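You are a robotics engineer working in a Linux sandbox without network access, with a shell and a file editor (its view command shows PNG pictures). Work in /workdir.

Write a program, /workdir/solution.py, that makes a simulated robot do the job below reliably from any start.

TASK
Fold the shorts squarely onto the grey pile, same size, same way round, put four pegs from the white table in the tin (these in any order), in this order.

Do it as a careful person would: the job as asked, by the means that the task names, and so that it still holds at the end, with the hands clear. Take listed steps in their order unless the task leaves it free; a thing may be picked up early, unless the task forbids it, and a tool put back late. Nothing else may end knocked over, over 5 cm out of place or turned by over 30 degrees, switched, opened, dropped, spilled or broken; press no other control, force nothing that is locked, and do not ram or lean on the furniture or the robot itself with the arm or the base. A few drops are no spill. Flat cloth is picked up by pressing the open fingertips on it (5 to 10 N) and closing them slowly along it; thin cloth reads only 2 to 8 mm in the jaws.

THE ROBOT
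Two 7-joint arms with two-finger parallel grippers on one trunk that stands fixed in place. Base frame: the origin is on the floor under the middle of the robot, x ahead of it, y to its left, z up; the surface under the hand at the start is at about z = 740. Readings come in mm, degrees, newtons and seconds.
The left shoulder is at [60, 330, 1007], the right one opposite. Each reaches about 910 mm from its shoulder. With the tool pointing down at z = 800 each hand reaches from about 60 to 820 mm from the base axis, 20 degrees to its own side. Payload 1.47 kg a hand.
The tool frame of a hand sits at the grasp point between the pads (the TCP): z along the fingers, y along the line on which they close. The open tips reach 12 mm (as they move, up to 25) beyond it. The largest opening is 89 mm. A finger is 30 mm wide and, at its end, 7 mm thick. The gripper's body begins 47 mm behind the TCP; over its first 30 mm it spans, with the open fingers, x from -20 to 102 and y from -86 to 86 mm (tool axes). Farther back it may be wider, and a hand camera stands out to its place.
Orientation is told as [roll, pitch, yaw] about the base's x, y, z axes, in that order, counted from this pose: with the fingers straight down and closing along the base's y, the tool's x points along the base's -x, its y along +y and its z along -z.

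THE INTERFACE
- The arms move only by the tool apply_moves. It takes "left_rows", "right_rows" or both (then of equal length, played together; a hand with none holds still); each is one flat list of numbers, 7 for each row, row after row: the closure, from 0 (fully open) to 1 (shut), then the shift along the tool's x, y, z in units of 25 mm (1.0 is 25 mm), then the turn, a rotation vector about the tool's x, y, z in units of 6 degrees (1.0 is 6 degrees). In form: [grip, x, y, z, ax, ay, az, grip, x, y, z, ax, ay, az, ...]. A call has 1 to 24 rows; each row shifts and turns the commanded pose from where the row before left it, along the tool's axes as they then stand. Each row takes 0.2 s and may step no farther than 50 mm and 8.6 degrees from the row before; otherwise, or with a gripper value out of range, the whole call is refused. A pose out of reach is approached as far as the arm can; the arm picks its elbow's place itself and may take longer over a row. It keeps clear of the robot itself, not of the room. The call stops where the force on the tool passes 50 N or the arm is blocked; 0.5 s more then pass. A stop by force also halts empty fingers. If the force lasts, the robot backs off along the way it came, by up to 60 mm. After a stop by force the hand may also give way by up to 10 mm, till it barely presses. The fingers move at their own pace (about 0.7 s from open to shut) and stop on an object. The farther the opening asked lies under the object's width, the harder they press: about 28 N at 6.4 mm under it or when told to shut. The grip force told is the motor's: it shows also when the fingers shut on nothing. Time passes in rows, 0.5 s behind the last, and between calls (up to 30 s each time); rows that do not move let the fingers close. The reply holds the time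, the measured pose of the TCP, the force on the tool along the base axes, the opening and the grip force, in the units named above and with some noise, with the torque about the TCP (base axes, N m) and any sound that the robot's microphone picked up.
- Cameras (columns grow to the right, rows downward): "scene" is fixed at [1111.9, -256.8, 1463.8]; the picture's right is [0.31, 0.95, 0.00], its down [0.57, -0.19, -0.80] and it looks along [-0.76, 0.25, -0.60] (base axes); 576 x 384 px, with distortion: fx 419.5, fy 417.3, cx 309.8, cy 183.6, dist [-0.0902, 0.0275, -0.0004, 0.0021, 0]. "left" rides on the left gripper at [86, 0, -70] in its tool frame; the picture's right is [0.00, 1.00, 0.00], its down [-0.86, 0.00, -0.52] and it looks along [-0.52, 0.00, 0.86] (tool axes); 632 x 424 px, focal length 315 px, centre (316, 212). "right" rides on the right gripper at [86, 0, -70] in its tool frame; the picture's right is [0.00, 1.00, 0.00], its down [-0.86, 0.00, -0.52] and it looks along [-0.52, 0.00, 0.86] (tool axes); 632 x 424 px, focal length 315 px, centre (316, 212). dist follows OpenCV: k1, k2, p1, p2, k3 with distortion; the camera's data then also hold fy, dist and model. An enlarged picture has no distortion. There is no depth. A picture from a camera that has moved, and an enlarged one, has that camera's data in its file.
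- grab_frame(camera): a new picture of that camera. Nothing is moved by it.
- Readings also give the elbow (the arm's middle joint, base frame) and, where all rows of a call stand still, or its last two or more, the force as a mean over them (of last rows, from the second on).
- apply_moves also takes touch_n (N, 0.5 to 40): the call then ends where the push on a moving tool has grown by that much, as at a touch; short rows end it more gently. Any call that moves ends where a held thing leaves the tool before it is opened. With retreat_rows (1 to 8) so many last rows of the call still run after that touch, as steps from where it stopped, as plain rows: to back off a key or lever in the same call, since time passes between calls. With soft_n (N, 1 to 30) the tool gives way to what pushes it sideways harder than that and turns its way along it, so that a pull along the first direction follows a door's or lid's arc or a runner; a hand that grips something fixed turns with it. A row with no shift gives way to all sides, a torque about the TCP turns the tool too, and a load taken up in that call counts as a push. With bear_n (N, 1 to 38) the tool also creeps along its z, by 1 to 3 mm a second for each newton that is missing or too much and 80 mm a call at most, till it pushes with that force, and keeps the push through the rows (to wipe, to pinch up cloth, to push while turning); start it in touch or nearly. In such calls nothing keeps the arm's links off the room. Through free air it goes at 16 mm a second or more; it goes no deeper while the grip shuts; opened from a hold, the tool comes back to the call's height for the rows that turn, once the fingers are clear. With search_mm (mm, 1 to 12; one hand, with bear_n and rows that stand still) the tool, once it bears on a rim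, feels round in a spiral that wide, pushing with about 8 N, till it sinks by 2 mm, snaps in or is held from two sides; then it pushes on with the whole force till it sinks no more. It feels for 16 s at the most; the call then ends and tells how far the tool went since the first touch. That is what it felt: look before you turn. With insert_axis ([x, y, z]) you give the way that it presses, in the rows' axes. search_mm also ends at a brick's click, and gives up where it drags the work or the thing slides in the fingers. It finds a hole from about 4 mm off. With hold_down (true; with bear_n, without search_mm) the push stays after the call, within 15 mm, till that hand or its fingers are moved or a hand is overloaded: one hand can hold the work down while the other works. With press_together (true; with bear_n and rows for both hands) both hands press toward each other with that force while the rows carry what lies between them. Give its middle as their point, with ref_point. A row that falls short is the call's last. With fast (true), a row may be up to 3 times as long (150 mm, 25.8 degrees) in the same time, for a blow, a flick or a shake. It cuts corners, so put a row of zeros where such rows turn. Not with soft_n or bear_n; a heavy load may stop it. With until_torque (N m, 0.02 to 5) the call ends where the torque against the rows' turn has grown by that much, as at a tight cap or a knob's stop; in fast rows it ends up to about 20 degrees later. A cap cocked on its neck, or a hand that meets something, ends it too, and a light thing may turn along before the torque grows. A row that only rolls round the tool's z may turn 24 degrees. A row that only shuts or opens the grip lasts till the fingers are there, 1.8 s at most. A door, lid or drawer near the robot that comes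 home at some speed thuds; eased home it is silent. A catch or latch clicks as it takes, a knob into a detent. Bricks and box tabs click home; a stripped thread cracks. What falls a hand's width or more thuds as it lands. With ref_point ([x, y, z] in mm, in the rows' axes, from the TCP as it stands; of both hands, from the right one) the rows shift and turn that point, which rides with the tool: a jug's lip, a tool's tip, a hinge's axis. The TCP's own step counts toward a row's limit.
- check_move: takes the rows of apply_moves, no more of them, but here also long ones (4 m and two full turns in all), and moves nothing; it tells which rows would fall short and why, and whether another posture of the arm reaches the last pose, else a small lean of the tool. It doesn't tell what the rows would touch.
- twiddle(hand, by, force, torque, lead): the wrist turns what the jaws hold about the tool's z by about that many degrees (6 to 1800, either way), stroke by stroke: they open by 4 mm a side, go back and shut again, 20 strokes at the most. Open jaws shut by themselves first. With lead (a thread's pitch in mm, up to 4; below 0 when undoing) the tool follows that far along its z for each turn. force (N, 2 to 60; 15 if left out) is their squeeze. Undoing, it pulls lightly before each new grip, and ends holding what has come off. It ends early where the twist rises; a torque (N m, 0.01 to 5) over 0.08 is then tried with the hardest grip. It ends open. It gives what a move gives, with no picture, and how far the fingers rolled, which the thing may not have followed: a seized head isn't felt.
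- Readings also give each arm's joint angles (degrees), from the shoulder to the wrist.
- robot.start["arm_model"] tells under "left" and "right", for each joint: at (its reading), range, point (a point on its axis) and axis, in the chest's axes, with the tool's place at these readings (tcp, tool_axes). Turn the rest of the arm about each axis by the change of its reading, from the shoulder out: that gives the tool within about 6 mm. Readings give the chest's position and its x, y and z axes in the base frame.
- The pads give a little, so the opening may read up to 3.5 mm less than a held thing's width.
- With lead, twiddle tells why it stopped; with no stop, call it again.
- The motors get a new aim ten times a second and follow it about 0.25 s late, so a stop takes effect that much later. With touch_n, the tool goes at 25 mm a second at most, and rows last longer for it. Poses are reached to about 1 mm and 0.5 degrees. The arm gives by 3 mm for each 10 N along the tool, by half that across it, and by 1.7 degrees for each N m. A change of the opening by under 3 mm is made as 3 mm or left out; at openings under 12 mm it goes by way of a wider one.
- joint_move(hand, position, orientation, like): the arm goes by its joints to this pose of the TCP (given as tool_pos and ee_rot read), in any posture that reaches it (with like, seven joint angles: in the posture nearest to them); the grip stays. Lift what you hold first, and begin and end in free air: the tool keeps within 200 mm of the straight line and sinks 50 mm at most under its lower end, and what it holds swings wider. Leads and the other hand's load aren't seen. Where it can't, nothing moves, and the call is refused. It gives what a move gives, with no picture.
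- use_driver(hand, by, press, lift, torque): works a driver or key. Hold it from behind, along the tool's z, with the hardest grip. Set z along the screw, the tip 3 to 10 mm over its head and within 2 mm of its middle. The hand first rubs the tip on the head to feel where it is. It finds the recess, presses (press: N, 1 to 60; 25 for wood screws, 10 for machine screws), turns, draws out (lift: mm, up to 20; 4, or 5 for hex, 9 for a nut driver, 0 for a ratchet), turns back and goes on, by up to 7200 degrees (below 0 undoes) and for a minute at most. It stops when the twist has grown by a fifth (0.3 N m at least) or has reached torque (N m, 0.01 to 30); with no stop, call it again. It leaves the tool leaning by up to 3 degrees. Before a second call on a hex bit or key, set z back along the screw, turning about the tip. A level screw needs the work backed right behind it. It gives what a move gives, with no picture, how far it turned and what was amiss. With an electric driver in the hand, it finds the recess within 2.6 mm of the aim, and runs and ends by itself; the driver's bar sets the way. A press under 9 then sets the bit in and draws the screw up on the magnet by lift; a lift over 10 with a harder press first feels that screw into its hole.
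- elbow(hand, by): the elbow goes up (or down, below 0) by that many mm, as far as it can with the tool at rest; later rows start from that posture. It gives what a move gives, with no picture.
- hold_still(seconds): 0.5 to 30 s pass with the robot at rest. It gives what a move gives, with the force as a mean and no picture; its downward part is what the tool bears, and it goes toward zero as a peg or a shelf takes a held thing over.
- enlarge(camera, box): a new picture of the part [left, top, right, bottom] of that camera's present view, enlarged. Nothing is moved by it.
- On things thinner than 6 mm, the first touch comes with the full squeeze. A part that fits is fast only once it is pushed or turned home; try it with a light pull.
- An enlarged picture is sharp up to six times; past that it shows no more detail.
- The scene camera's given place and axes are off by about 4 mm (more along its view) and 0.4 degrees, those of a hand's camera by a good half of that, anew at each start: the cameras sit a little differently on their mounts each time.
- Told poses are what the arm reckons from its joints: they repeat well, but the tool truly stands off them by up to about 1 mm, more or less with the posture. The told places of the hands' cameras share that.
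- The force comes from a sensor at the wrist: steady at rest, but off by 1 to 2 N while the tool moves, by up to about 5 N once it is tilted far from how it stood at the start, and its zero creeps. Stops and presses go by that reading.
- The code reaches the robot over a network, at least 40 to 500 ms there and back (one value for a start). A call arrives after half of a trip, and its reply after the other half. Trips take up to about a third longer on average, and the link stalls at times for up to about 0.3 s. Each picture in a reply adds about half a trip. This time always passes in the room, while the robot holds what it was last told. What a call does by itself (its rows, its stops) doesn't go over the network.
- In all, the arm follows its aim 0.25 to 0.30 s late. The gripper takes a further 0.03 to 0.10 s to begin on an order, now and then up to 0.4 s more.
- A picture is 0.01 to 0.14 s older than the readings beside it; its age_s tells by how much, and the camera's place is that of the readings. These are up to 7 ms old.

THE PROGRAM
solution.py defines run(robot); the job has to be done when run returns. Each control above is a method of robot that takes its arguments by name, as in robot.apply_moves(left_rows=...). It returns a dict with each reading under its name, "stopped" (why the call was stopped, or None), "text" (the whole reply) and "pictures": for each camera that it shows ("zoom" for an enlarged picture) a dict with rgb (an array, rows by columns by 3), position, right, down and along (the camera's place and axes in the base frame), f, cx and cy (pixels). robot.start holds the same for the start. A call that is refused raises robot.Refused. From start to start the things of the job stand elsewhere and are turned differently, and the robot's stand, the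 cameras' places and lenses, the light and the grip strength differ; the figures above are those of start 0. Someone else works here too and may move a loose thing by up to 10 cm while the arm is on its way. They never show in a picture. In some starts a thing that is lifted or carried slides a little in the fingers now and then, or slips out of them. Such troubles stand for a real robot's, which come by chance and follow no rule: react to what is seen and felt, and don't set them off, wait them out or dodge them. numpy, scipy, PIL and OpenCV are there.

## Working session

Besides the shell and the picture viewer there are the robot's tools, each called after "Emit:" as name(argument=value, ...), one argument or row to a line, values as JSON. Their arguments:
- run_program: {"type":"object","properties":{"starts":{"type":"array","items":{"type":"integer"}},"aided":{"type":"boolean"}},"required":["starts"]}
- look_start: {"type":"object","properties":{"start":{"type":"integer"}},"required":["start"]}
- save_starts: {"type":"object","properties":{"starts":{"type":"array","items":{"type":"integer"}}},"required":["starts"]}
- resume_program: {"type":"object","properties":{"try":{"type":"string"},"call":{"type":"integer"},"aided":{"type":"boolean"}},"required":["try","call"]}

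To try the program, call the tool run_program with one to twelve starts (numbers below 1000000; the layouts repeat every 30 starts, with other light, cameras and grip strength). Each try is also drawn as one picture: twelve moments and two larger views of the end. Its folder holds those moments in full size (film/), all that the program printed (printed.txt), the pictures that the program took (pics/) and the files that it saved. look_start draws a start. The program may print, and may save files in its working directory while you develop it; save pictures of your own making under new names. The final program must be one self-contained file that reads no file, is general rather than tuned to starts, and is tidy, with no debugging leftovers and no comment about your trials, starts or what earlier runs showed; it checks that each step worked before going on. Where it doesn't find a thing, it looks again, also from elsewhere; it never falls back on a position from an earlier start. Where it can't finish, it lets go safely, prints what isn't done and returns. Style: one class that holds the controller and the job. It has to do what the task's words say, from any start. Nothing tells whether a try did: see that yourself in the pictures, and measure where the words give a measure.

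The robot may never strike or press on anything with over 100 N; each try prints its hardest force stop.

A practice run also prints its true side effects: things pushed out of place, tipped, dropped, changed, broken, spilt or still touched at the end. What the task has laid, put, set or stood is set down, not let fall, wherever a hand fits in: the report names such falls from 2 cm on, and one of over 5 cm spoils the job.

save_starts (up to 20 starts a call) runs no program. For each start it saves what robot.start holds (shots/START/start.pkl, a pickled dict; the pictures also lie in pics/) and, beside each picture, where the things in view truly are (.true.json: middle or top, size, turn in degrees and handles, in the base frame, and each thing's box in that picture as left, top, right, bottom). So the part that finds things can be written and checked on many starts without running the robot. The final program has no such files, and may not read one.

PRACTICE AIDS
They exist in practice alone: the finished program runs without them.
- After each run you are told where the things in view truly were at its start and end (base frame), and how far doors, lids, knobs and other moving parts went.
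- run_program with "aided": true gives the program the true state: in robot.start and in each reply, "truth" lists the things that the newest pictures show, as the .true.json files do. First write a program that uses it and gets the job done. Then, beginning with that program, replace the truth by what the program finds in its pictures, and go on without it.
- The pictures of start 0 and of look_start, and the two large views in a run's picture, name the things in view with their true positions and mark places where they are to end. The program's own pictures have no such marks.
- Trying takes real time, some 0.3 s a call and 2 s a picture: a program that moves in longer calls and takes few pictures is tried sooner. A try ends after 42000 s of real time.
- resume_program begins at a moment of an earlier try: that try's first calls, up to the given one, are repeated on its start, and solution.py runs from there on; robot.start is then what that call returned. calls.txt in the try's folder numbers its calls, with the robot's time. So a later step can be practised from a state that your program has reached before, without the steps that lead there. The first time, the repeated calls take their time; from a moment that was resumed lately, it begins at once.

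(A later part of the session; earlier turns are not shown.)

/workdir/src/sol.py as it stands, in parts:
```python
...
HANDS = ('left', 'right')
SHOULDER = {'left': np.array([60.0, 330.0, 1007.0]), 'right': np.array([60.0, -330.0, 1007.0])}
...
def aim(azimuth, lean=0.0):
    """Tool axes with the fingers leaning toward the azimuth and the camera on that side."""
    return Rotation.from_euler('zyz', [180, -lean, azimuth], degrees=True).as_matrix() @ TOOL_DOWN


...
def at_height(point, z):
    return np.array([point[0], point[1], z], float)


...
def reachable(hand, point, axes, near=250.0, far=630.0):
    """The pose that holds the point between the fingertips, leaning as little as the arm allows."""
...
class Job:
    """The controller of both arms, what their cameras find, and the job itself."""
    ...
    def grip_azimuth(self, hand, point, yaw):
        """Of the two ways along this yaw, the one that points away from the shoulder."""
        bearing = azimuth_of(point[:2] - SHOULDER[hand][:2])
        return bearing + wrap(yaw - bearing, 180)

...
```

View /workdir/tmp/a.png

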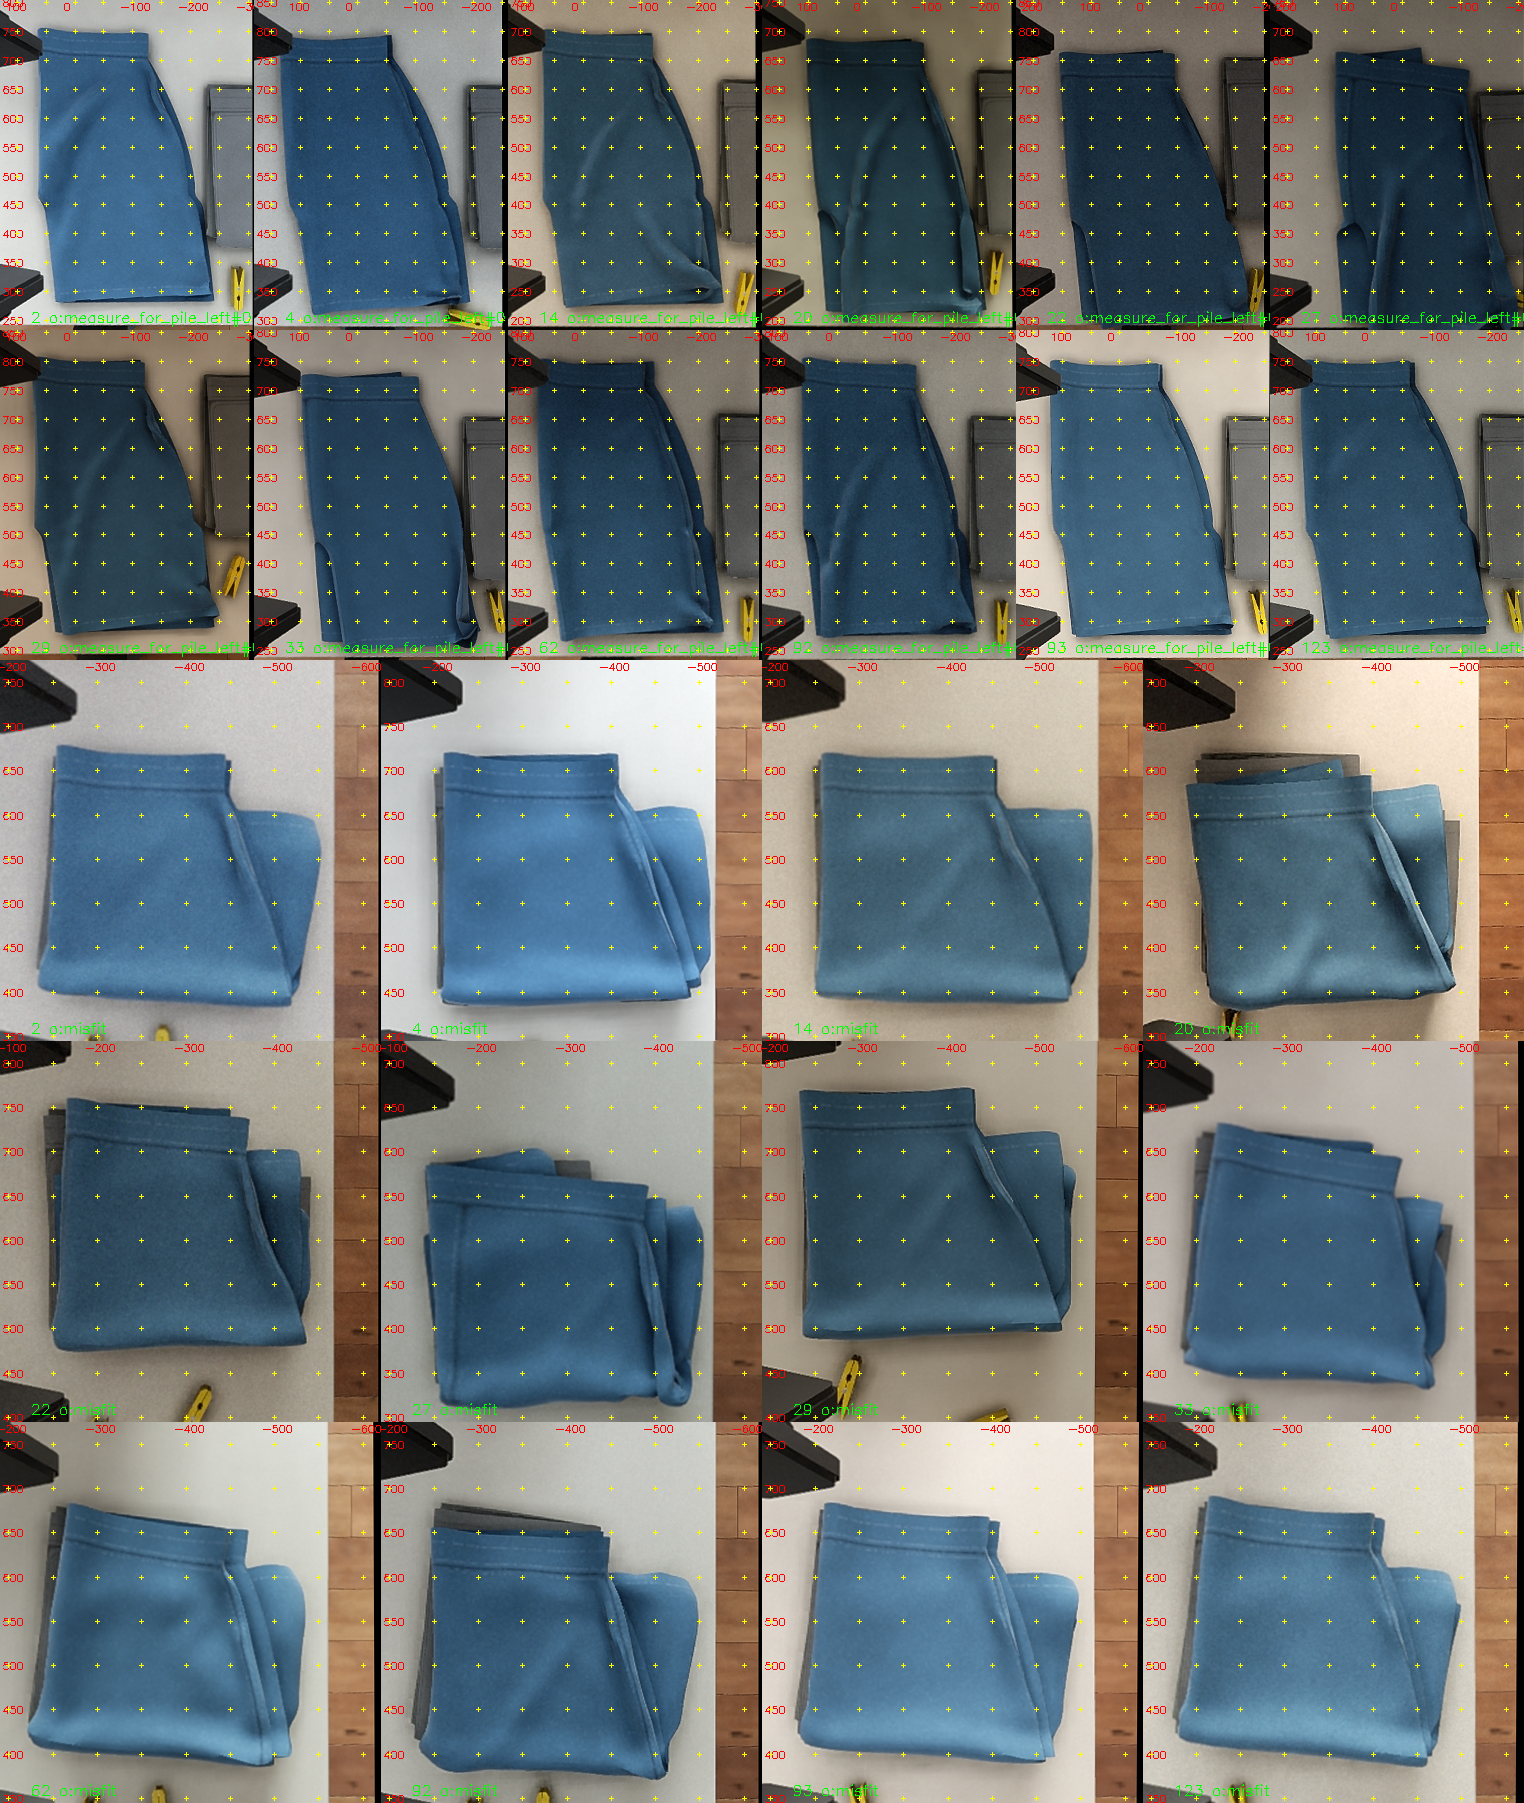

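```bash
cd /workdir; for s in 20 22 27 33 92 2 93; do echo == $s; grep -A1 "fold_lengthwise" runs/017_start$s/log.txt | grep -v "^--\|T peg\|peek pic\|measure_for" | cut -c1-330 | uniq; done; echo; grep -n "stopped\|!!" runs/017_start20/log.txt | cut -c1-330
```

```text
== 20
[25] fold_lengthwise>take_edge JM t=45.5  | l [610,341,828] f=[0,0,0] gap=24.0 q=[-37,29,41,106,-23,54,-6]
   = corner_grip [95, 40, [241.2, 426.5, 743.0]]
[26] fold_lengthwise>take_edge JM t=48.4  | r [271,257,812] f=[-1,0,-1] gap=14.8 q=[11,46,53,117,-67,6,15]
[27] fold_lengthwise>take_edge t=49.6  | r [257,337,784] f=[-1,0,-1] gap=33.2 q=[27,55,46,100,-67,8,17]
[28] fold_lengthwise>take_edge>pinch t=50.8  | l [610,340,778] f=[0,0,0] gap=43.2 q=[-34,34,37,108,-27,48,-4] | r [241,426,778] f=[-1,0,-1] gap=33.2 q=[41,67,47,77,-60,19,10]
[29] fold_lengthwise>take_edge>pinch t=51.8  | l [611,341,747] f=[0,0,0] gap=43.2 q=[-33,37,35,108,-29,45,-3] | r [241,427,747] f=[0,0,-1] gap=33.2 q=[41,72,46,75,-63,17,10]
[30] fold_lengthwise>take_edge>pinch t=53.2  | l [612,340,740] f=[-2,0,8] gap=44.0 q=[-32,38,34,108,-30,44,-2] | r [242,435,744] f=[0,-2,4] gap=33.2 q=[42,73,46,72,-62,17,9]
[31] fold_lengthwise>take_edge>pinch t=55.6  | l [607,325,742] f=[-1,1,8] gap=3.2 q=[-31,36,34,109,-30,43,0] | r [254,439,745] f=[-2,-2,8] gap=2.5 q=[42,75,48,70,-61,18,6]
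[32] fold_lengthwise t=61.0  | l [602,59,872] f=[0,0,0] gap=3.2 q=[-5,36,41,87,-25,66,26] | r [259,40,945] f=[0,0,-1] gap=2.0 q=[-71,39,129,148,-24,39,75]
[33] fold_lengthwise t=65.3  | l [600,-60,753] f=[-2,-1,2] gap=3.2 q=[15,56,33,71,-31,61,40] | r [259,-171,753] f=[3,4,11] gap=2.0 q=[-91,-13,146,142,-13,63,159]
      T shorts [[269, -171, 753], [229, -205, 743], [701, -66, 745], [686, -75, 768]] [689.0, 116.0, 761.0] 782.0
      T shorts [[270, -171, 753], [229, -205, 743], [701, -66, 745], [686, -75, 768]] [689.0, 116.0, 761.0] 782.0
[36] fold_lengthwise t=69.0  | l [600,-98,813] f=[0,0,0] gap=24.5 q=[22,58,32,58,-28,72,40] | r [230,-201,809] f=[2,1,1] gap=24.0 q=[-85,6,142,149,-21,75,166]
== 22
[25] fold_lengthwise>take_edge JM t=44.2  | l [712,389,828] f=[0,0,0] gap=24.1 q=[-17,44,18,74,-14,64,-18]
   = corner_grip [85, 44, [348.4, 473.4, 743.0]]
[26] fold_lengthwise>take_edge JM t=47.6  | r [378,303,813] f=[0,0,0] gap=14.5 q=[13,58,52,98,-72,10,18]
[27] fold_lengthwise>take_edge t=49.0  | r [363,383,783] f=[0,0,0] gap=32.3 q=[28,69,49,80,-68,14,15]
[28] fold_lengthwise>take_edge>pinch t=50.0  | l [713,390,779] f=[0,0,0] gap=43.2 q=[-17,48,17,76,-15,58,-18] | r [351,472,779] f=[0,-1,0] gap=32.3 q=[46,83,54,47,-59,26,0]
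[29] fold_lengthwise>take_edge>pinch t=51.0  | l [711,389,745] f=[0,0,0] gap=43.2 q=[-17,50,16,77,-15,55,-18] | r [346,475,747] f=[0,0,0] gap=32.3 q=[48,87,52,44,-59,23,0]
[30] fold_lengthwise>take_edge>pinch t=52.4  | l [713,390,741] f=[-2,0,7] gap=43.6 q=[-17,51,16,76,-15,54,-18] | r [348,481,744] f=[-1,-2,4] gap=32.7 q=[51,89,53,38,-57,25,-3]
[31] fold_lengthwise>take_edge>pinch t=54.8  | l [707,374,742] f=[0,1,7] gap=3.3 q=[-16,50,16,80,-15,53,-16] | r [362,484,744] f=[-1,0,7] gap=4.0 q=[55,93,57,28,-53,28,-12]
[32] fold_lengthwise t=60.4  | l [704,114,868] f=[-2,0,0] gap=3.3 q=[9,50,18,57,-14,75,9] | r [362,93,941] f=[1,0,-1] gap=4.0 q=[-47,27,101,130,-22,35,65]
[33] fold_lengthwise t=64.4  | l [698,-2,752] f=[-3,0,2] gap=3.3 q=[20,65,15,50,-15,63,23] | r [368,-115,751] f=[3,1,10] gap=4.3 q=[-79,-40,128,121,0,64,134]
      T shorts [[368, -118, 747], [328, -142, 744], [802, -8, 745], [787, -14, 771]] [790.0, 175.0, 760.0] 772.0
[36] fold_lengthwise t=67.9  | l [696,-38,811] f=[0,0,0] gap=24.4 q=[24,64,15,43,-14,68,24] | r [340,-144,808] f=[0,0,0] gap=24.1 q=[-67,-28,117,129,-8,69,136]
== 27
[5] fold_lengthwise>take_edge JM t=11.7  | l [619,383,828] f=[0,0,0] gap=88.7 q=[-40,30,40,103,-23,55,-11]
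   = corner_grip [95, 44, [232.3, 460.5, 743.0]]
[6] fold_lengthwise>take_edge JM t=14.9  | r [262,290,814] f=[-1,1,0] gap=88.7 q=[21,46,44,112,-68,-2,20]
[7] fold_lengthwise>take_edge t=16.4  | r [247,370,782] f=[-1,0,1] gap=32.8 q=[35,57,40,94,-65,4,18]
[8] fold_lengthwise>take_edge>pinch t=17.6  | l [618,383,777] f=[0,0,0] gap=43.2 q=[-37,35,36,105,-27,49,-8] | r [233,461,778] f=[-1,0,0] gap=32.8 q=[46,72,46,69,-58,16,6]
[9] fold_lengthwise>take_edge>pinch t=18.8  | l [618,383,747] f=[0,0,0] gap=43.2 q=[-36,38,34,106,-29,45,-7] | r [232,460,748] f=[-1,0,0] gap=32.8 q=[47,75,44,67,-58,13,6]
[10] fold_lengthwise>take_edge>pinch t=20.3  | l [618,383,740] f=[-2,0,8] gap=43.5 q=[-36,39,34,105,-29,44,-7] | r [233,467,744] f=[0,-2,4] gap=33.1 q=[48,77,44,64,-58,14,5]
[11] fold_lengthwise>take_edge>pinch t=22.8  | l [613,368,742] f=[-1,1,7] gap=4.1 q=[-34,38,34,107,-29,44,-5] | r [244,472,744] f=[-1,-2,7] gap=2.3 q=[48,79,47,61,-55,16,0]
[12] fold_lengthwise t=28.3  | l [611,103,872] f=[-1,0,-1] gap=4.1 q=[-10,34,41,90,-24,65,22] | r [247,97,938] f=[1,0,0] gap=2.3 q=[-60,28,123,142,-18,32,75]
[13] fold_lengthwise t=33.0  | l [607,-17,754] f=[-5,-2,1] gap=4.3 q=[8,53,35,78,-32,59,38] | r [250,-117,748] f=[6,3,5] gap=2.0 q=[-80,-26,141,131,-2,69,156]
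      T shorts [[249, -132, 756], [225, -153, 742], [700, -22, 745], [678, -32, 773]] [686.0, 153.0, 768.0] 778.0
[16] fold_lengthwise t=36.6  | l [609,-53,813] f=[0,0,0] gap=24.1 q=[14,53,35,67,-29,68,38] | r [221,-148,806] f=[0,0,0] gap=23.5 q=[-72,-8,136,138,-11,77,163]
== 33
[5] fold_lengthwise>take_edge JM t=12.2  | l [665,339,828] f=[0,0,0] gap=88.8 q=[-30,38,37,91,-25,59,-5]
   = corner_grip [85, 34, [287.6, 409.5, 743.0]]
[6] fold_lengthwise>take_edge JM t=15.3  | r [317,240,813] f=[0,0,0] gap=88.8 q=[11,41,51,116,-57,12,15]
[7] fold_lengthwise>take_edge t=17.2  | r [304,319,784] f=[0,0,0] gap=32.8 q=[28,51,43,99,-59,15,19]
[8] fold_lengthwise>take_edge>pinch t=18.5  | l [665,339,778] f=[0,0,0] gap=42.8 q=[-28,42,34,92,-28,55,-4] | r [288,410,777] f=[0,1,0] gap=32.8 q=[42,64,42,75,-54,25,13]
[9] fold_lengthwise>take_edge>pinch t=20.4  | l [665,340,747] f=[0,0,0] gap=42.8 q=[-27,45,32,93,-29,50,-3] | r [287,410,747] f=[0,0,0] gap=32.8 q=[43,67,42,73,-57,23,15]
[10] fold_lengthwise>take_edge>pinch t=22.0  | l [666,339,741] f=[-2,0,7] gap=43.3 q=[-27,46,32,93,-30,50,-3] | r [288,416,743] f=[1,-1,5] gap=33.2 q=[44,69,41,71,-57,23,14]
[11] fold_lengthwise>take_edge>pinch t=24.6  | l [661,325,742] f=[0,2,7] gap=2.4 q=[-26,45,32,94,-29,49,-1] | r [301,418,743] f=[-1,0,7] gap=4.8 q=[44,70,42,69,-56,24,12]
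[12] fold_lengthwise t=30.1  | l [661,55,873] f=[-1,0,0] gap=2.4 q=[4,48,36,66,-27,75,22] | r [309,45,935] f=[2,1,0] gap=4.3 q=[-71,32,123,144,-22,34,67]
[13] fold_lengthwise t=34.3  | l [654,-68,751] f=[-6,-2,2] gap=2.4 q=[20,67,30,50,-30,66,34] | r [318,-161,752] f=[5,7,15] gap=4.3 q=[-96,-10,145,144,-23,53,151]
      T shorts [[332, -177, 759], [281, -210, 743], [751, -70, 744], [745, -65, 763]] [733.0, 119.0, 761.0] 773.0
[16] fold_lengthwise t=39.6  | l [653,-103,809] f=[0,0,0] gap=24.4 q=[24,65,29,44,-28,69,36] | r [288,-195,806] f=[0,0,-1] gap=23.7 q=[-91,8,140,149,-31,67,155]
== 92
[5] fold_lengthwise>take_edge JM t=16.3  | l [670,280,828] f=[0,0,0] gap=88.8 q=[-20,38,33,88,-23,60,-2]
   = corner_grip [75, 36, [284.2, 357.3, 743.0]]
[6] fold_lengthwise>take_edge JM t=18.8  | r [314,187,813] f=[0,0,0] gap=88.8 q=[-10,53,72,124,-98,28,52]
[7] fold_lengthwise>take_edge t=20.1  | r [299,267,783] f=[0,0,0] gap=32.9 q=[8,61,65,110,-100,32,54]
[8] fold_lengthwise>take_edge>pinch t=22.0  | l [669,279,778] f=[0,0,0] gap=42.8 q=[-20,42,31,90,-25,54,-1] | r [285,357,778] f=[0,0,0] gap=32.9 q=[24,69,64,90,-97,38,49]
[9] fold_lengthwise>take_edge>pinch t=23.3  | l [668,281,747] f=[0,0,0] gap=42.8 q=[-18,45,29,91,-27,51,0] | r [284,357,747] f=[0,0,0] gap=32.9 q=[25,72,62,89,-100,35,50]
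[10] fold_lengthwise>take_edge>pinch t=25.0  | l [670,280,741] f=[-2,0,7] gap=43.2 q=[-18,46,29,91,-27,50,0] | r [286,363,743] f=[-1,-2,5] gap=33.1 q=[26,73,61,87,-100,35,50]
[11] fold_lengthwise>take_edge>pinch t=27.7  | l [664,264,742] f=[-2,2,7] gap=3.2 q=[-17,45,29,92,-27,49,2] | r [298,362,743] f=[-1,0,7] gap=3.7 q=[25,74,61,86,-99,34,47]
[12] fold_lengthwise t=33.3  | l [661,10,870] f=[-2,0,0] gap=3.2 q=[13,52,29,56,-23,77,23] | r [292,-14,934] f=[2,0,-1] gap=2.3 q=[-72,56,122,152,-53,48,87]
[13] fold_lengthwise t=37.5  | l [651,-114,751] f=[-3,1,1] gap=3.2 q=[24,68,28,50,-29,59,37] | r [301,-215,750] f=[2,2,1] gap=2.1 q=[-78,-3,126,154,-36,51,153]
      T shorts [[313, -215, 751], [276, -246, 743], [754, -126, 746], [738, -128, 779]] [754.0, 58.0, 758.0] 779.0
[16] fold_lengthwise t=41.3  | l [649,-150,809] f=[0,0,0] gap=24.4 q=[28,67,28,42,-28,63,38] | r [273,-241,809] f=[0,1,0] gap=23.9 q=[-84,24,134,159,-45,74,159]
== 2
[5] fold_lengthwise>take_edge JM t=12.3  | l [666,286,828] f=[0,0,0] gap=88.9 q=[-20,37,32,90,-22,59,-3]
   = corner_grip [75, 38, [285.1, 361.3, 743.0]]
[6] fold_lengthwise>take_edge JM t=14.8  | r [315,192,813] f=[0,0,0] gap=88.9 q=[-1,40,59,123,-97,14,59]
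[7] fold_lengthwise>take_edge t=16.6  | r [300,272,785] f=[0,0,0] gap=33.2 q=[14,52,55,109,-100,20,61]
[8] fold_lengthwise>take_edge>pinch t=18.4  | l [665,286,778] f=[0,0,0] gap=43.0 q=[-20,41,30,92,-24,53,-2] | r [285,361,777] f=[0,0,0] gap=33.2 q=[28,63,54,90,-92,28,51]
[9] fold_lengthwise>take_edge>pinch t=19.5  | l [666,287,747] f=[0,0,0] gap=43.0 q=[-18,44,28,92,-25,50,-1] | r [286,361,746] f=[0,1,0] gap=33.2 q=[30,66,51,88,-97,26,56]
[10] fold_lengthwise>take_edge>pinch t=20.9  | l [666,286,741] f=[-2,0,7] gap=43.8 q=[-18,45,28,92,-25,49,-1] | r [286,366,744] f=[0,-2,5] gap=33.6 q=[31,66,51,87,-97,26,56]
[11] fold_lengthwise>take_edge>pinch t=23.4  | l [660,268,742] f=[-1,-1,6] gap=3.1 q=[-17,44,28,94,-25,48,1] | r [299,366,743] f=[-1,-1,7] gap=6.3 q=[30,67,51,86,-95,25,53]
[12] fold_lengthwise t=29.6  | l [659,7,872] f=[-1,0,0] gap=3.1 q=[14,52,28,56,-22,77,23] | r [294,-1,933] f=[1,0,0] gap=1.8 q=[-75,47,125,151,-44,41,82]
[13] fold_lengthwise t=33.6  | l [650,-110,753] f=[0,0,1] gap=3.1 q=[26,67,24,49,-25,60,35] | r [303,-212,748] f=[0,2,4] gap=1.8 q=[-88,-5,137,153,-36,52,154]
      T shorts [[315, -223, 751], [277, -248, 744], [754, -127, 745], [743, -126, 772]] [753.0, 60.0, 759.0] 773.0
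[16] fold_lengthwise t=37.0  | l [647,-148,811] f=[0,0,0] gap=24.1 q=[30,66,24,42,-24,64,36] | r [276,-240,807] f=[0,0,0] gap=23.4 q=[-89,19,140,158,-43,71,158]
== 93
[5] fold_lengthwise>take_edge JM t=12.2  | l [667,339,827] f=[0,0,0] gap=88.8 q=[-29,38,37,90,-26,60,-6]
   = corner_grip [85, 38, [286.5, 411.4, 743.0]]
[6] fold_lengthwise>take_edge JM t=15.1  | r [316,242,813] f=[0,0,0] gap=88.8 q=[15,39,45,117,-63,4,22]
[7] fold_lengthwise>take_edge t=16.3  | r [304,320,782] f=[0,-1,0] gap=32.3 q=[30,50,38,100,-62,8,24]
[8] fold_lengthwise>take_edge>pinch t=17.5  | l [665,339,779] f=[0,0,0] gap=42.8 q=[-28,42,34,92,-27,54,-5] | r [284,413,779] f=[0,-1,0] gap=32.3 q=[42,63,41,78,-59,18,18]
[9] fold_lengthwise>take_edge>pinch t=18.7  | l [667,339,747] f=[0,0,0] gap=42.8 q=[-26,45,32,92,-29,51,-3] | r [287,412,747] f=[0,0,0] gap=32.3 q=[43,66,38,76,-60,15,19]
[10] fold_lengthwise>take_edge>pinch t=20.2  | l [667,339,741] f=[-3,0,8] gap=43.3 q=[-26,46,32,92,-30,50,-3] | r [288,416,744] f=[0,-2,4] gap=32.8 q=[44,68,38,74,-60,16,19]
[11] fold_lengthwise>take_edge>pinch t=22.8  | l [662,324,742] f=[-1,2,7] gap=4.8 q=[-25,45,32,94,-29,50,-2] | r [300,418,744] f=[-1,-2,7] gap=2.7 q=[43,69,39,72,-58,17,15]
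[12] fold_lengthwise t=28.5  | l [660,59,875] f=[-1,0,0] gap=2.3 q=[3,47,36,67,-26,74,22] | r [303,35,938] f=[2,0,0] gap=2.7 q=[-74,34,126,146,-23,35,68]
[13] fold_lengthwise t=32.7  | l [657,-69,754] f=[0,0,0] gap=2.3 q=[21,67,29,49,-29,67,34] | r [306,-169,749] f=[0,1,0] gap=2.7 q=[-93,-14,145,142,-21,57,152]
      T shorts [[318, -178, 758], [276, -197, 744], [753, -73, 745], [745, -62, 767]] [751.0, 121.0, 750.0] 769.0
      T shorts [[318, -178, 758], [276, -197, 743], [753, -73, 745], [745, -62, 767]] [751.0, 121.0, 750.0] 769.0
[16] fold_lengthwise t=35.8  | l [652,-106,812] f=[0,0,0] gap=24.4 q=[25,65,29,43,-28,70,35] | r [279,-196,809] f=[0,0,0] gap=23.9 q=[-87,5,140,148,-29,70,158]

47:[18] free_shorts>draw_tin_off t=33.1 stopped in row 3 (left hand): the force on the tool changed by as much as was asked; the c | l [428,450,761] f=[0,0,0] gap=2.8 q=[-26,5,7,146,-2,29,-17]
195:[69] gather_pegs>lay_aside>set_down t=127.5 stopped in row 2 (right hand): the force on the tool changed by as much as was asked; the  | r [342,49,754] f=[0,0,0] gap=17.5 q=[2,30,52,126,-36,41,79]
243:[87] gather_pegs>put_in_tin>set_down t=155.0 stopped in row 6 (left hand): the force on the tool changed by as much as was asked; the c | l [459,530,747] f=[0,0,0] gap=16.8 q=[-44,16,17,134,-10,30,-20]
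277:[101] gather_pegs>put_in_tin>set_down t=175.6 stopped in row 6 (left hand): the force on the tool changed by as much as was asked; the c | l [459,492,747] f=[0,0,0] gap=16.8 q=[-43,14,20,137,-10,29,-15]
297:[110] gather_pegs>pick_peg t=188.1 stopped in row 3 (left hand): the held thing left the tool; the commanded pose is now the  | l [216,323,833] f=[-2,1,0] gap=0.0 q=[-110,62,116,159,-39,92,122]
330:[122] gather_pegs>put_in_tin>set_down t=210.5 stopped in row 6 (left hand): the force on the tool changed by as much as was asked; the c | l [437,510,762] f=[0,0,1] gap=16.8 q=[-16,9,-10,140,3,31,62]
423:[148] gather_pegs>pick_peg t=243.6 stopped in row 3 (left hand): the force on the tool passed its limit at 50 N (the readings | l [203,321,755] f=[0,1,5] gap=0.0 q=[28,-18,-25,169,-10,54,91]
424:[149] gather_pegs>pick_peg t=244.5 stopped in row 3 (left hand): the held thing left the tool; the commanded pose is now the  | l [214,321,827] f=[-1,1,0] gap=0.0 q=[26,-31,-22,163,-10,72,92]
516:[174] gather_pegs>pick_peg t=280.6 stopped in row 3 (left hand): the held thing left the tool; the commanded pose is now the  | l [203,321,823] f=[-2,1,0] gap=0.0 q=[28,-30,-25,164,-10,73,95]
608:[199] gather_pegs>pick_peg t=314.9 stopped in row 3 (left hand): the held thing left the tool; the commanded pose is now the  | l [199,324,833] f=[-1,2,1] gap=0.0 q=[27,-32,-24,163,-10,76,95] !! heard: thud
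610:[200] gather_pegs>locate_tin JM t=318.7  | l [420,520,922] f=[1,-1,0] gap=0.0 q=[-44,-23,12,148,27,39,-53] !! heard: thud
```

```bash
cd /workdir; python dev/show.py 017 only=20,22,27,33,92,93 'peek_left' 'peek_right' h=250 cols=4
```

```text
(no output)
```

View /workdir/tmp/a.png

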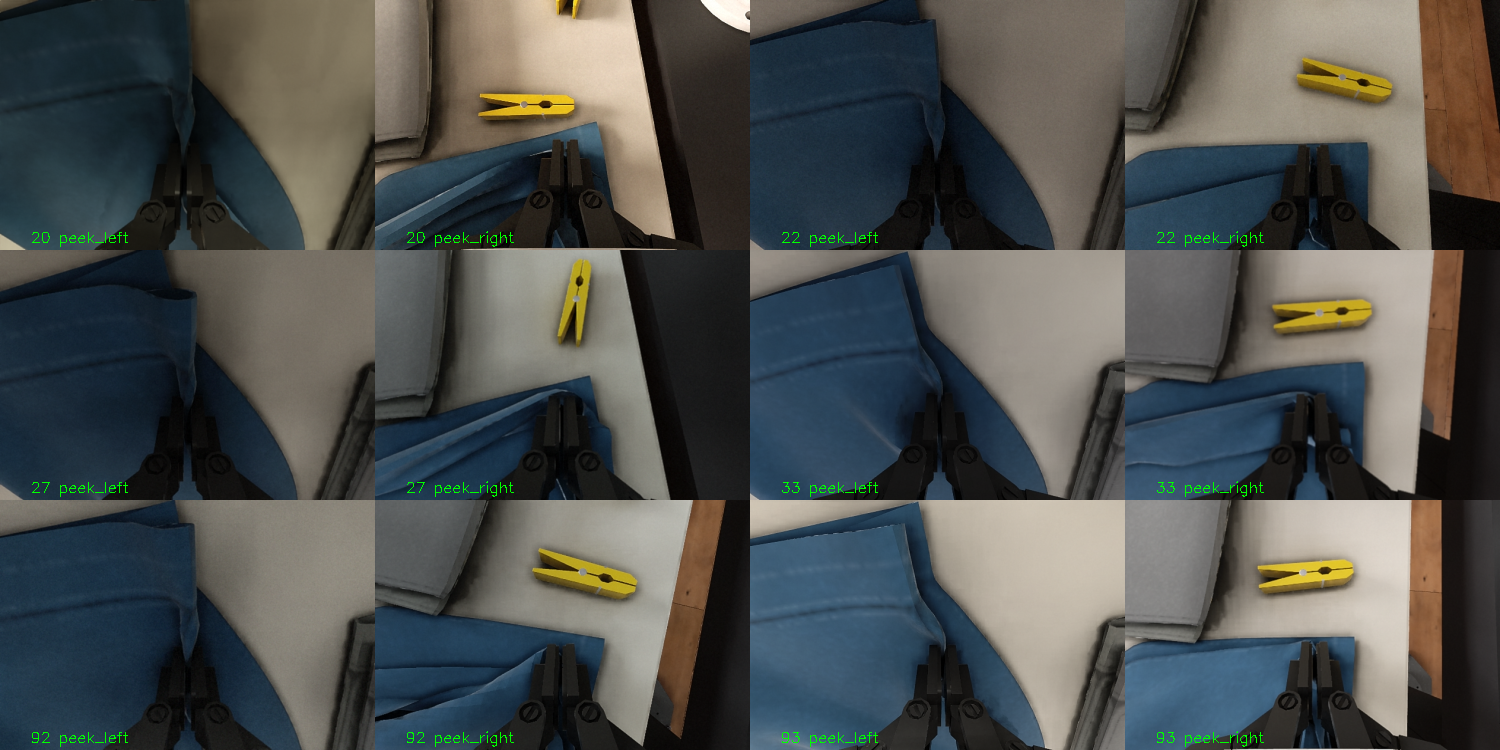

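```bash
cd /workdir; sed -n '278,298p;405,424p' runs/017_start20/log.txt | grep -v "T fold\|T shorts\|T tin\|find_tin" | cut -c1-260; ls runs/017_start27/film; python dev/show.py 017 only=20 'pick_peg_left_106' 'pick_peg_left_145' h=300 cols=2; python - <<'E'
import cv2,glob,numpy as np
fs=sorted(glob.glob('/workdir/runs/017_start27/film/*'))
a=cv2.imread('/workdir/tmp/a.png'); b=cv2.resize(cv2.imread(fs[2]),(450,300))
cv2.imwrite('/workdir/tmp/a.png',np.hstack([a,b]))
E
```

```text
[102] gather_pegs>put_in_tin>set_down t=176.6  | l [460,492,747] f=[0,0,0] gap=28.5 q=[-43,14,20,137,-10,29,-15]
[103] gather_pegs>put_in_tin>set_down t=177.8  | l [459,493,866] f=[0,0,0] gap=28.5 q=[-44,-2,22,132,1,49,-23]
   = set_down True
[104] gather_pegs>pick_peg>hover JM t=181.7  | l [194,322,867] f=[-1,1,0] gap=28.5 q=[-120,77,132,165,-35,99,123]
[105] gather_pegs>pick_peg>hover t=183.1  | l [195,323,867] f=[-1,1,0] gap=59.5 q=[-120,76,131,165,-35,99,122]
[106] gather_pegs>pick_peg pic left
      T peg [459.0, 492.0, 752.0] 0.0 0
      T peg [459.0, 530.0, 752.0] 0.0 0
      T peg [296.0, 515.0, 748.0] 141.0 0
      T peg [200.0, 317.0, 748.0] 75.0 0
   = loose_pegs [{'centre': [198.4, 318.1], 'size': [74.1, 19.1], 'yaw': 75.1, 'whole': True}]
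[107] gather_pegs>pick_peg t=184.7  | l [208,323,763] f=[-1,1,1] gap=36.0 q=[-107,57,100,164,-51,80,123]
[108] gather_pegs>pick_peg t=185.9  | l [203,323,751] f=[-2,1,1] gap=36.0 q=[-106,57,97,165,-53,78,123]
[109] gather_pegs>pick_peg t=187.1  | l [205,322,753] f=[2,0,19] gap=8.5 q=[-106,56,97,164,-53,78,123]
[110] gather_pegs>pick_peg t=188.1 stopped in row 3 (left hand): the held thing left the tool; the commanded pose is now the  | l [216,323,833] f=[-2,1,0] gap=0.0 q=[-110,62,116,159,-39,92,122]
   = pick_peg False
   = loose_pegs []
[143] gather_pegs>pick_peg>hover REFUSED it found no way there; nothing moved
[144] gather_pegs>pick_peg>hover t=239.4  | l [200,315,868] f=[-1,1,0] gap=59.2 q=[25,-54,-18,167,-12,82,98]
[145] gather_pegs>pick_peg pic left
      T peg [459.0, 492.0, 752.0] 0.0 0
      T peg [459.0, 530.0, 752.0] 0.0 0
      T peg [437.0, 508.0, 768.0] -90.0 0
      T peg [196.0, 318.0, 748.0] 78.0 0
   = loose_pegs [{'centre': [194.8, 318.6], 'size': [74.6, 18.4], 'yaw': 77.5, 'whole': True}]
[146] gather_pegs>pick_peg t=241.0  | l [204,323,763] f=[-2,1,0] gap=36.0 q=[28,-20,-26,169,-10,56,90]
[147] gather_pegs>pick_peg t=242.2  | l [199,321,751] f=[-1,1,0] gap=36.0 q=[28,-18,-26,170,-10,52,90]
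[148] gather_pegs>pick_peg t=243.6 stopped in row 3 (left hand): the force on the tool passed its limit at 50 N (the readings | l [203,321,755] f=[0,1,5] gap=0.0 q=[28,-18,-25,169,-10,54,91]
[149] gather_pegs>pick_peg t=244.5 stopped in row 3 (left hand): the held thing left the tool; the commanded pose is now the  | l [214,321,827] f=[-1,1,0] gap=0.0 q=[26,-31,-22,163,-10,72,92]
00_0s.png
01_18s.png
02_33s.png
03_48s.png
04_67s.png
05_84s.png
06_101s.png
07_123s.png
08_145s.png
09_163s.png
10_193s.png
11_215s.png
```

View /workdir/tmp/a.png

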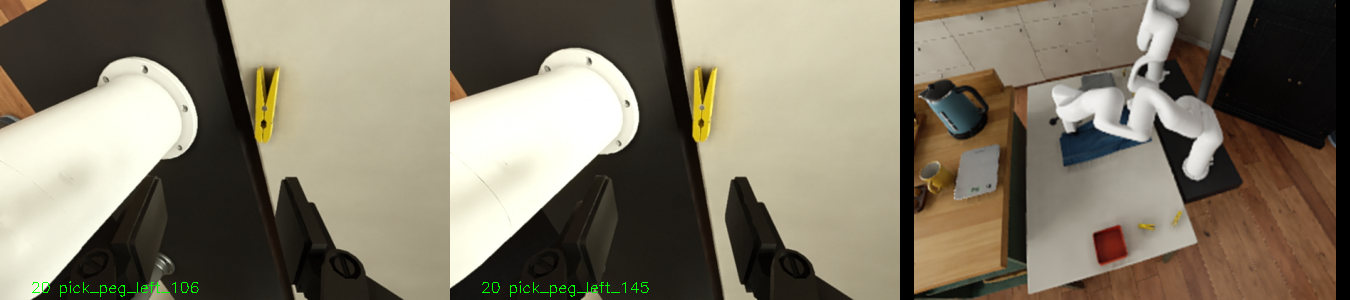

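```bash
cd /workdir; cat > tmp/q.py <<'E'
import sys,glob,json,pickle; sys.path.insert(0,'src')
from sol import *
class R: start={}
j=Job(R)
for s in range(30):
    P={}
    for f in glob.glob(f'shots/{s}/pics/*.true.json')+glob.glob(f'shots/{s+30}/pics/*.true.json'):
        d=json.load(open(f)); d=d if isinstance(d,list) else next(v for v in d.values() if isinstance(v,list))
        for t in d:
            if t['name']=='peg': P[tuple(np.round(np.array(t['centre'][:2])/5))]=t
    out=[]
    for t in P.values():
        c=np.array(t['centre'][:2]); r=[]
        for h in HANDS:
            az=j.grip_azimuth(h,c,t['yaw']); tcp,ax=reachable(h,at_height(c,746),aim(az),near=185)
            r+=[int(np.linalg.norm(c-SHOULDER[h][:2])),int(abs(np.degrees(np.arcsin(ax[2,1])))),int(np.degrees(np.arcsin(ax[2,0])))]
        if r[1]>7 and (r[4]>7 or r[0]<400) or min(r[0],r[3])<200: out.append((c.astype(int).tolist(),int(t['yaw']),'L',r[:3],'R',r[3:]))
    print(s,len(P),*out)
E
python tmp/q.py
```

```text
0 4
1 4
2 4
3 4
4 4
5 4
6 4
7 4
8 4 ([254, 323], 78, 'L', [194, 13, -2], 'R', [681, 0, 0])
9 4
10 4
11 4
12 4
13 4
14 4 ([247, -280], -13, 'L', [638, 0, 0], 'R', [193, 6, -12]) ([211, 457], 98, 'L', [197, 11, -7], 'R', [801, 7, 21]) ([239, -461], 45, 'L', [811, 21, 13], 'R', [221, 8, -1])
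15 4
16 4
17 4
18 4
19 4
20 4 ([230, -339], 68, 'L', [690, 0, 0], 'R', [170, 17, -6]) ([200, 317], 75, 'L', [140, 24, -4], 'R', [661, 0, 0])
21 4
22 4
23 4 ([256, 232], 89, 'L', [219, 8, -3], 'R', [595, 0, 0])
24 4
25 4
26 4
27 4
28 4
29 4
```

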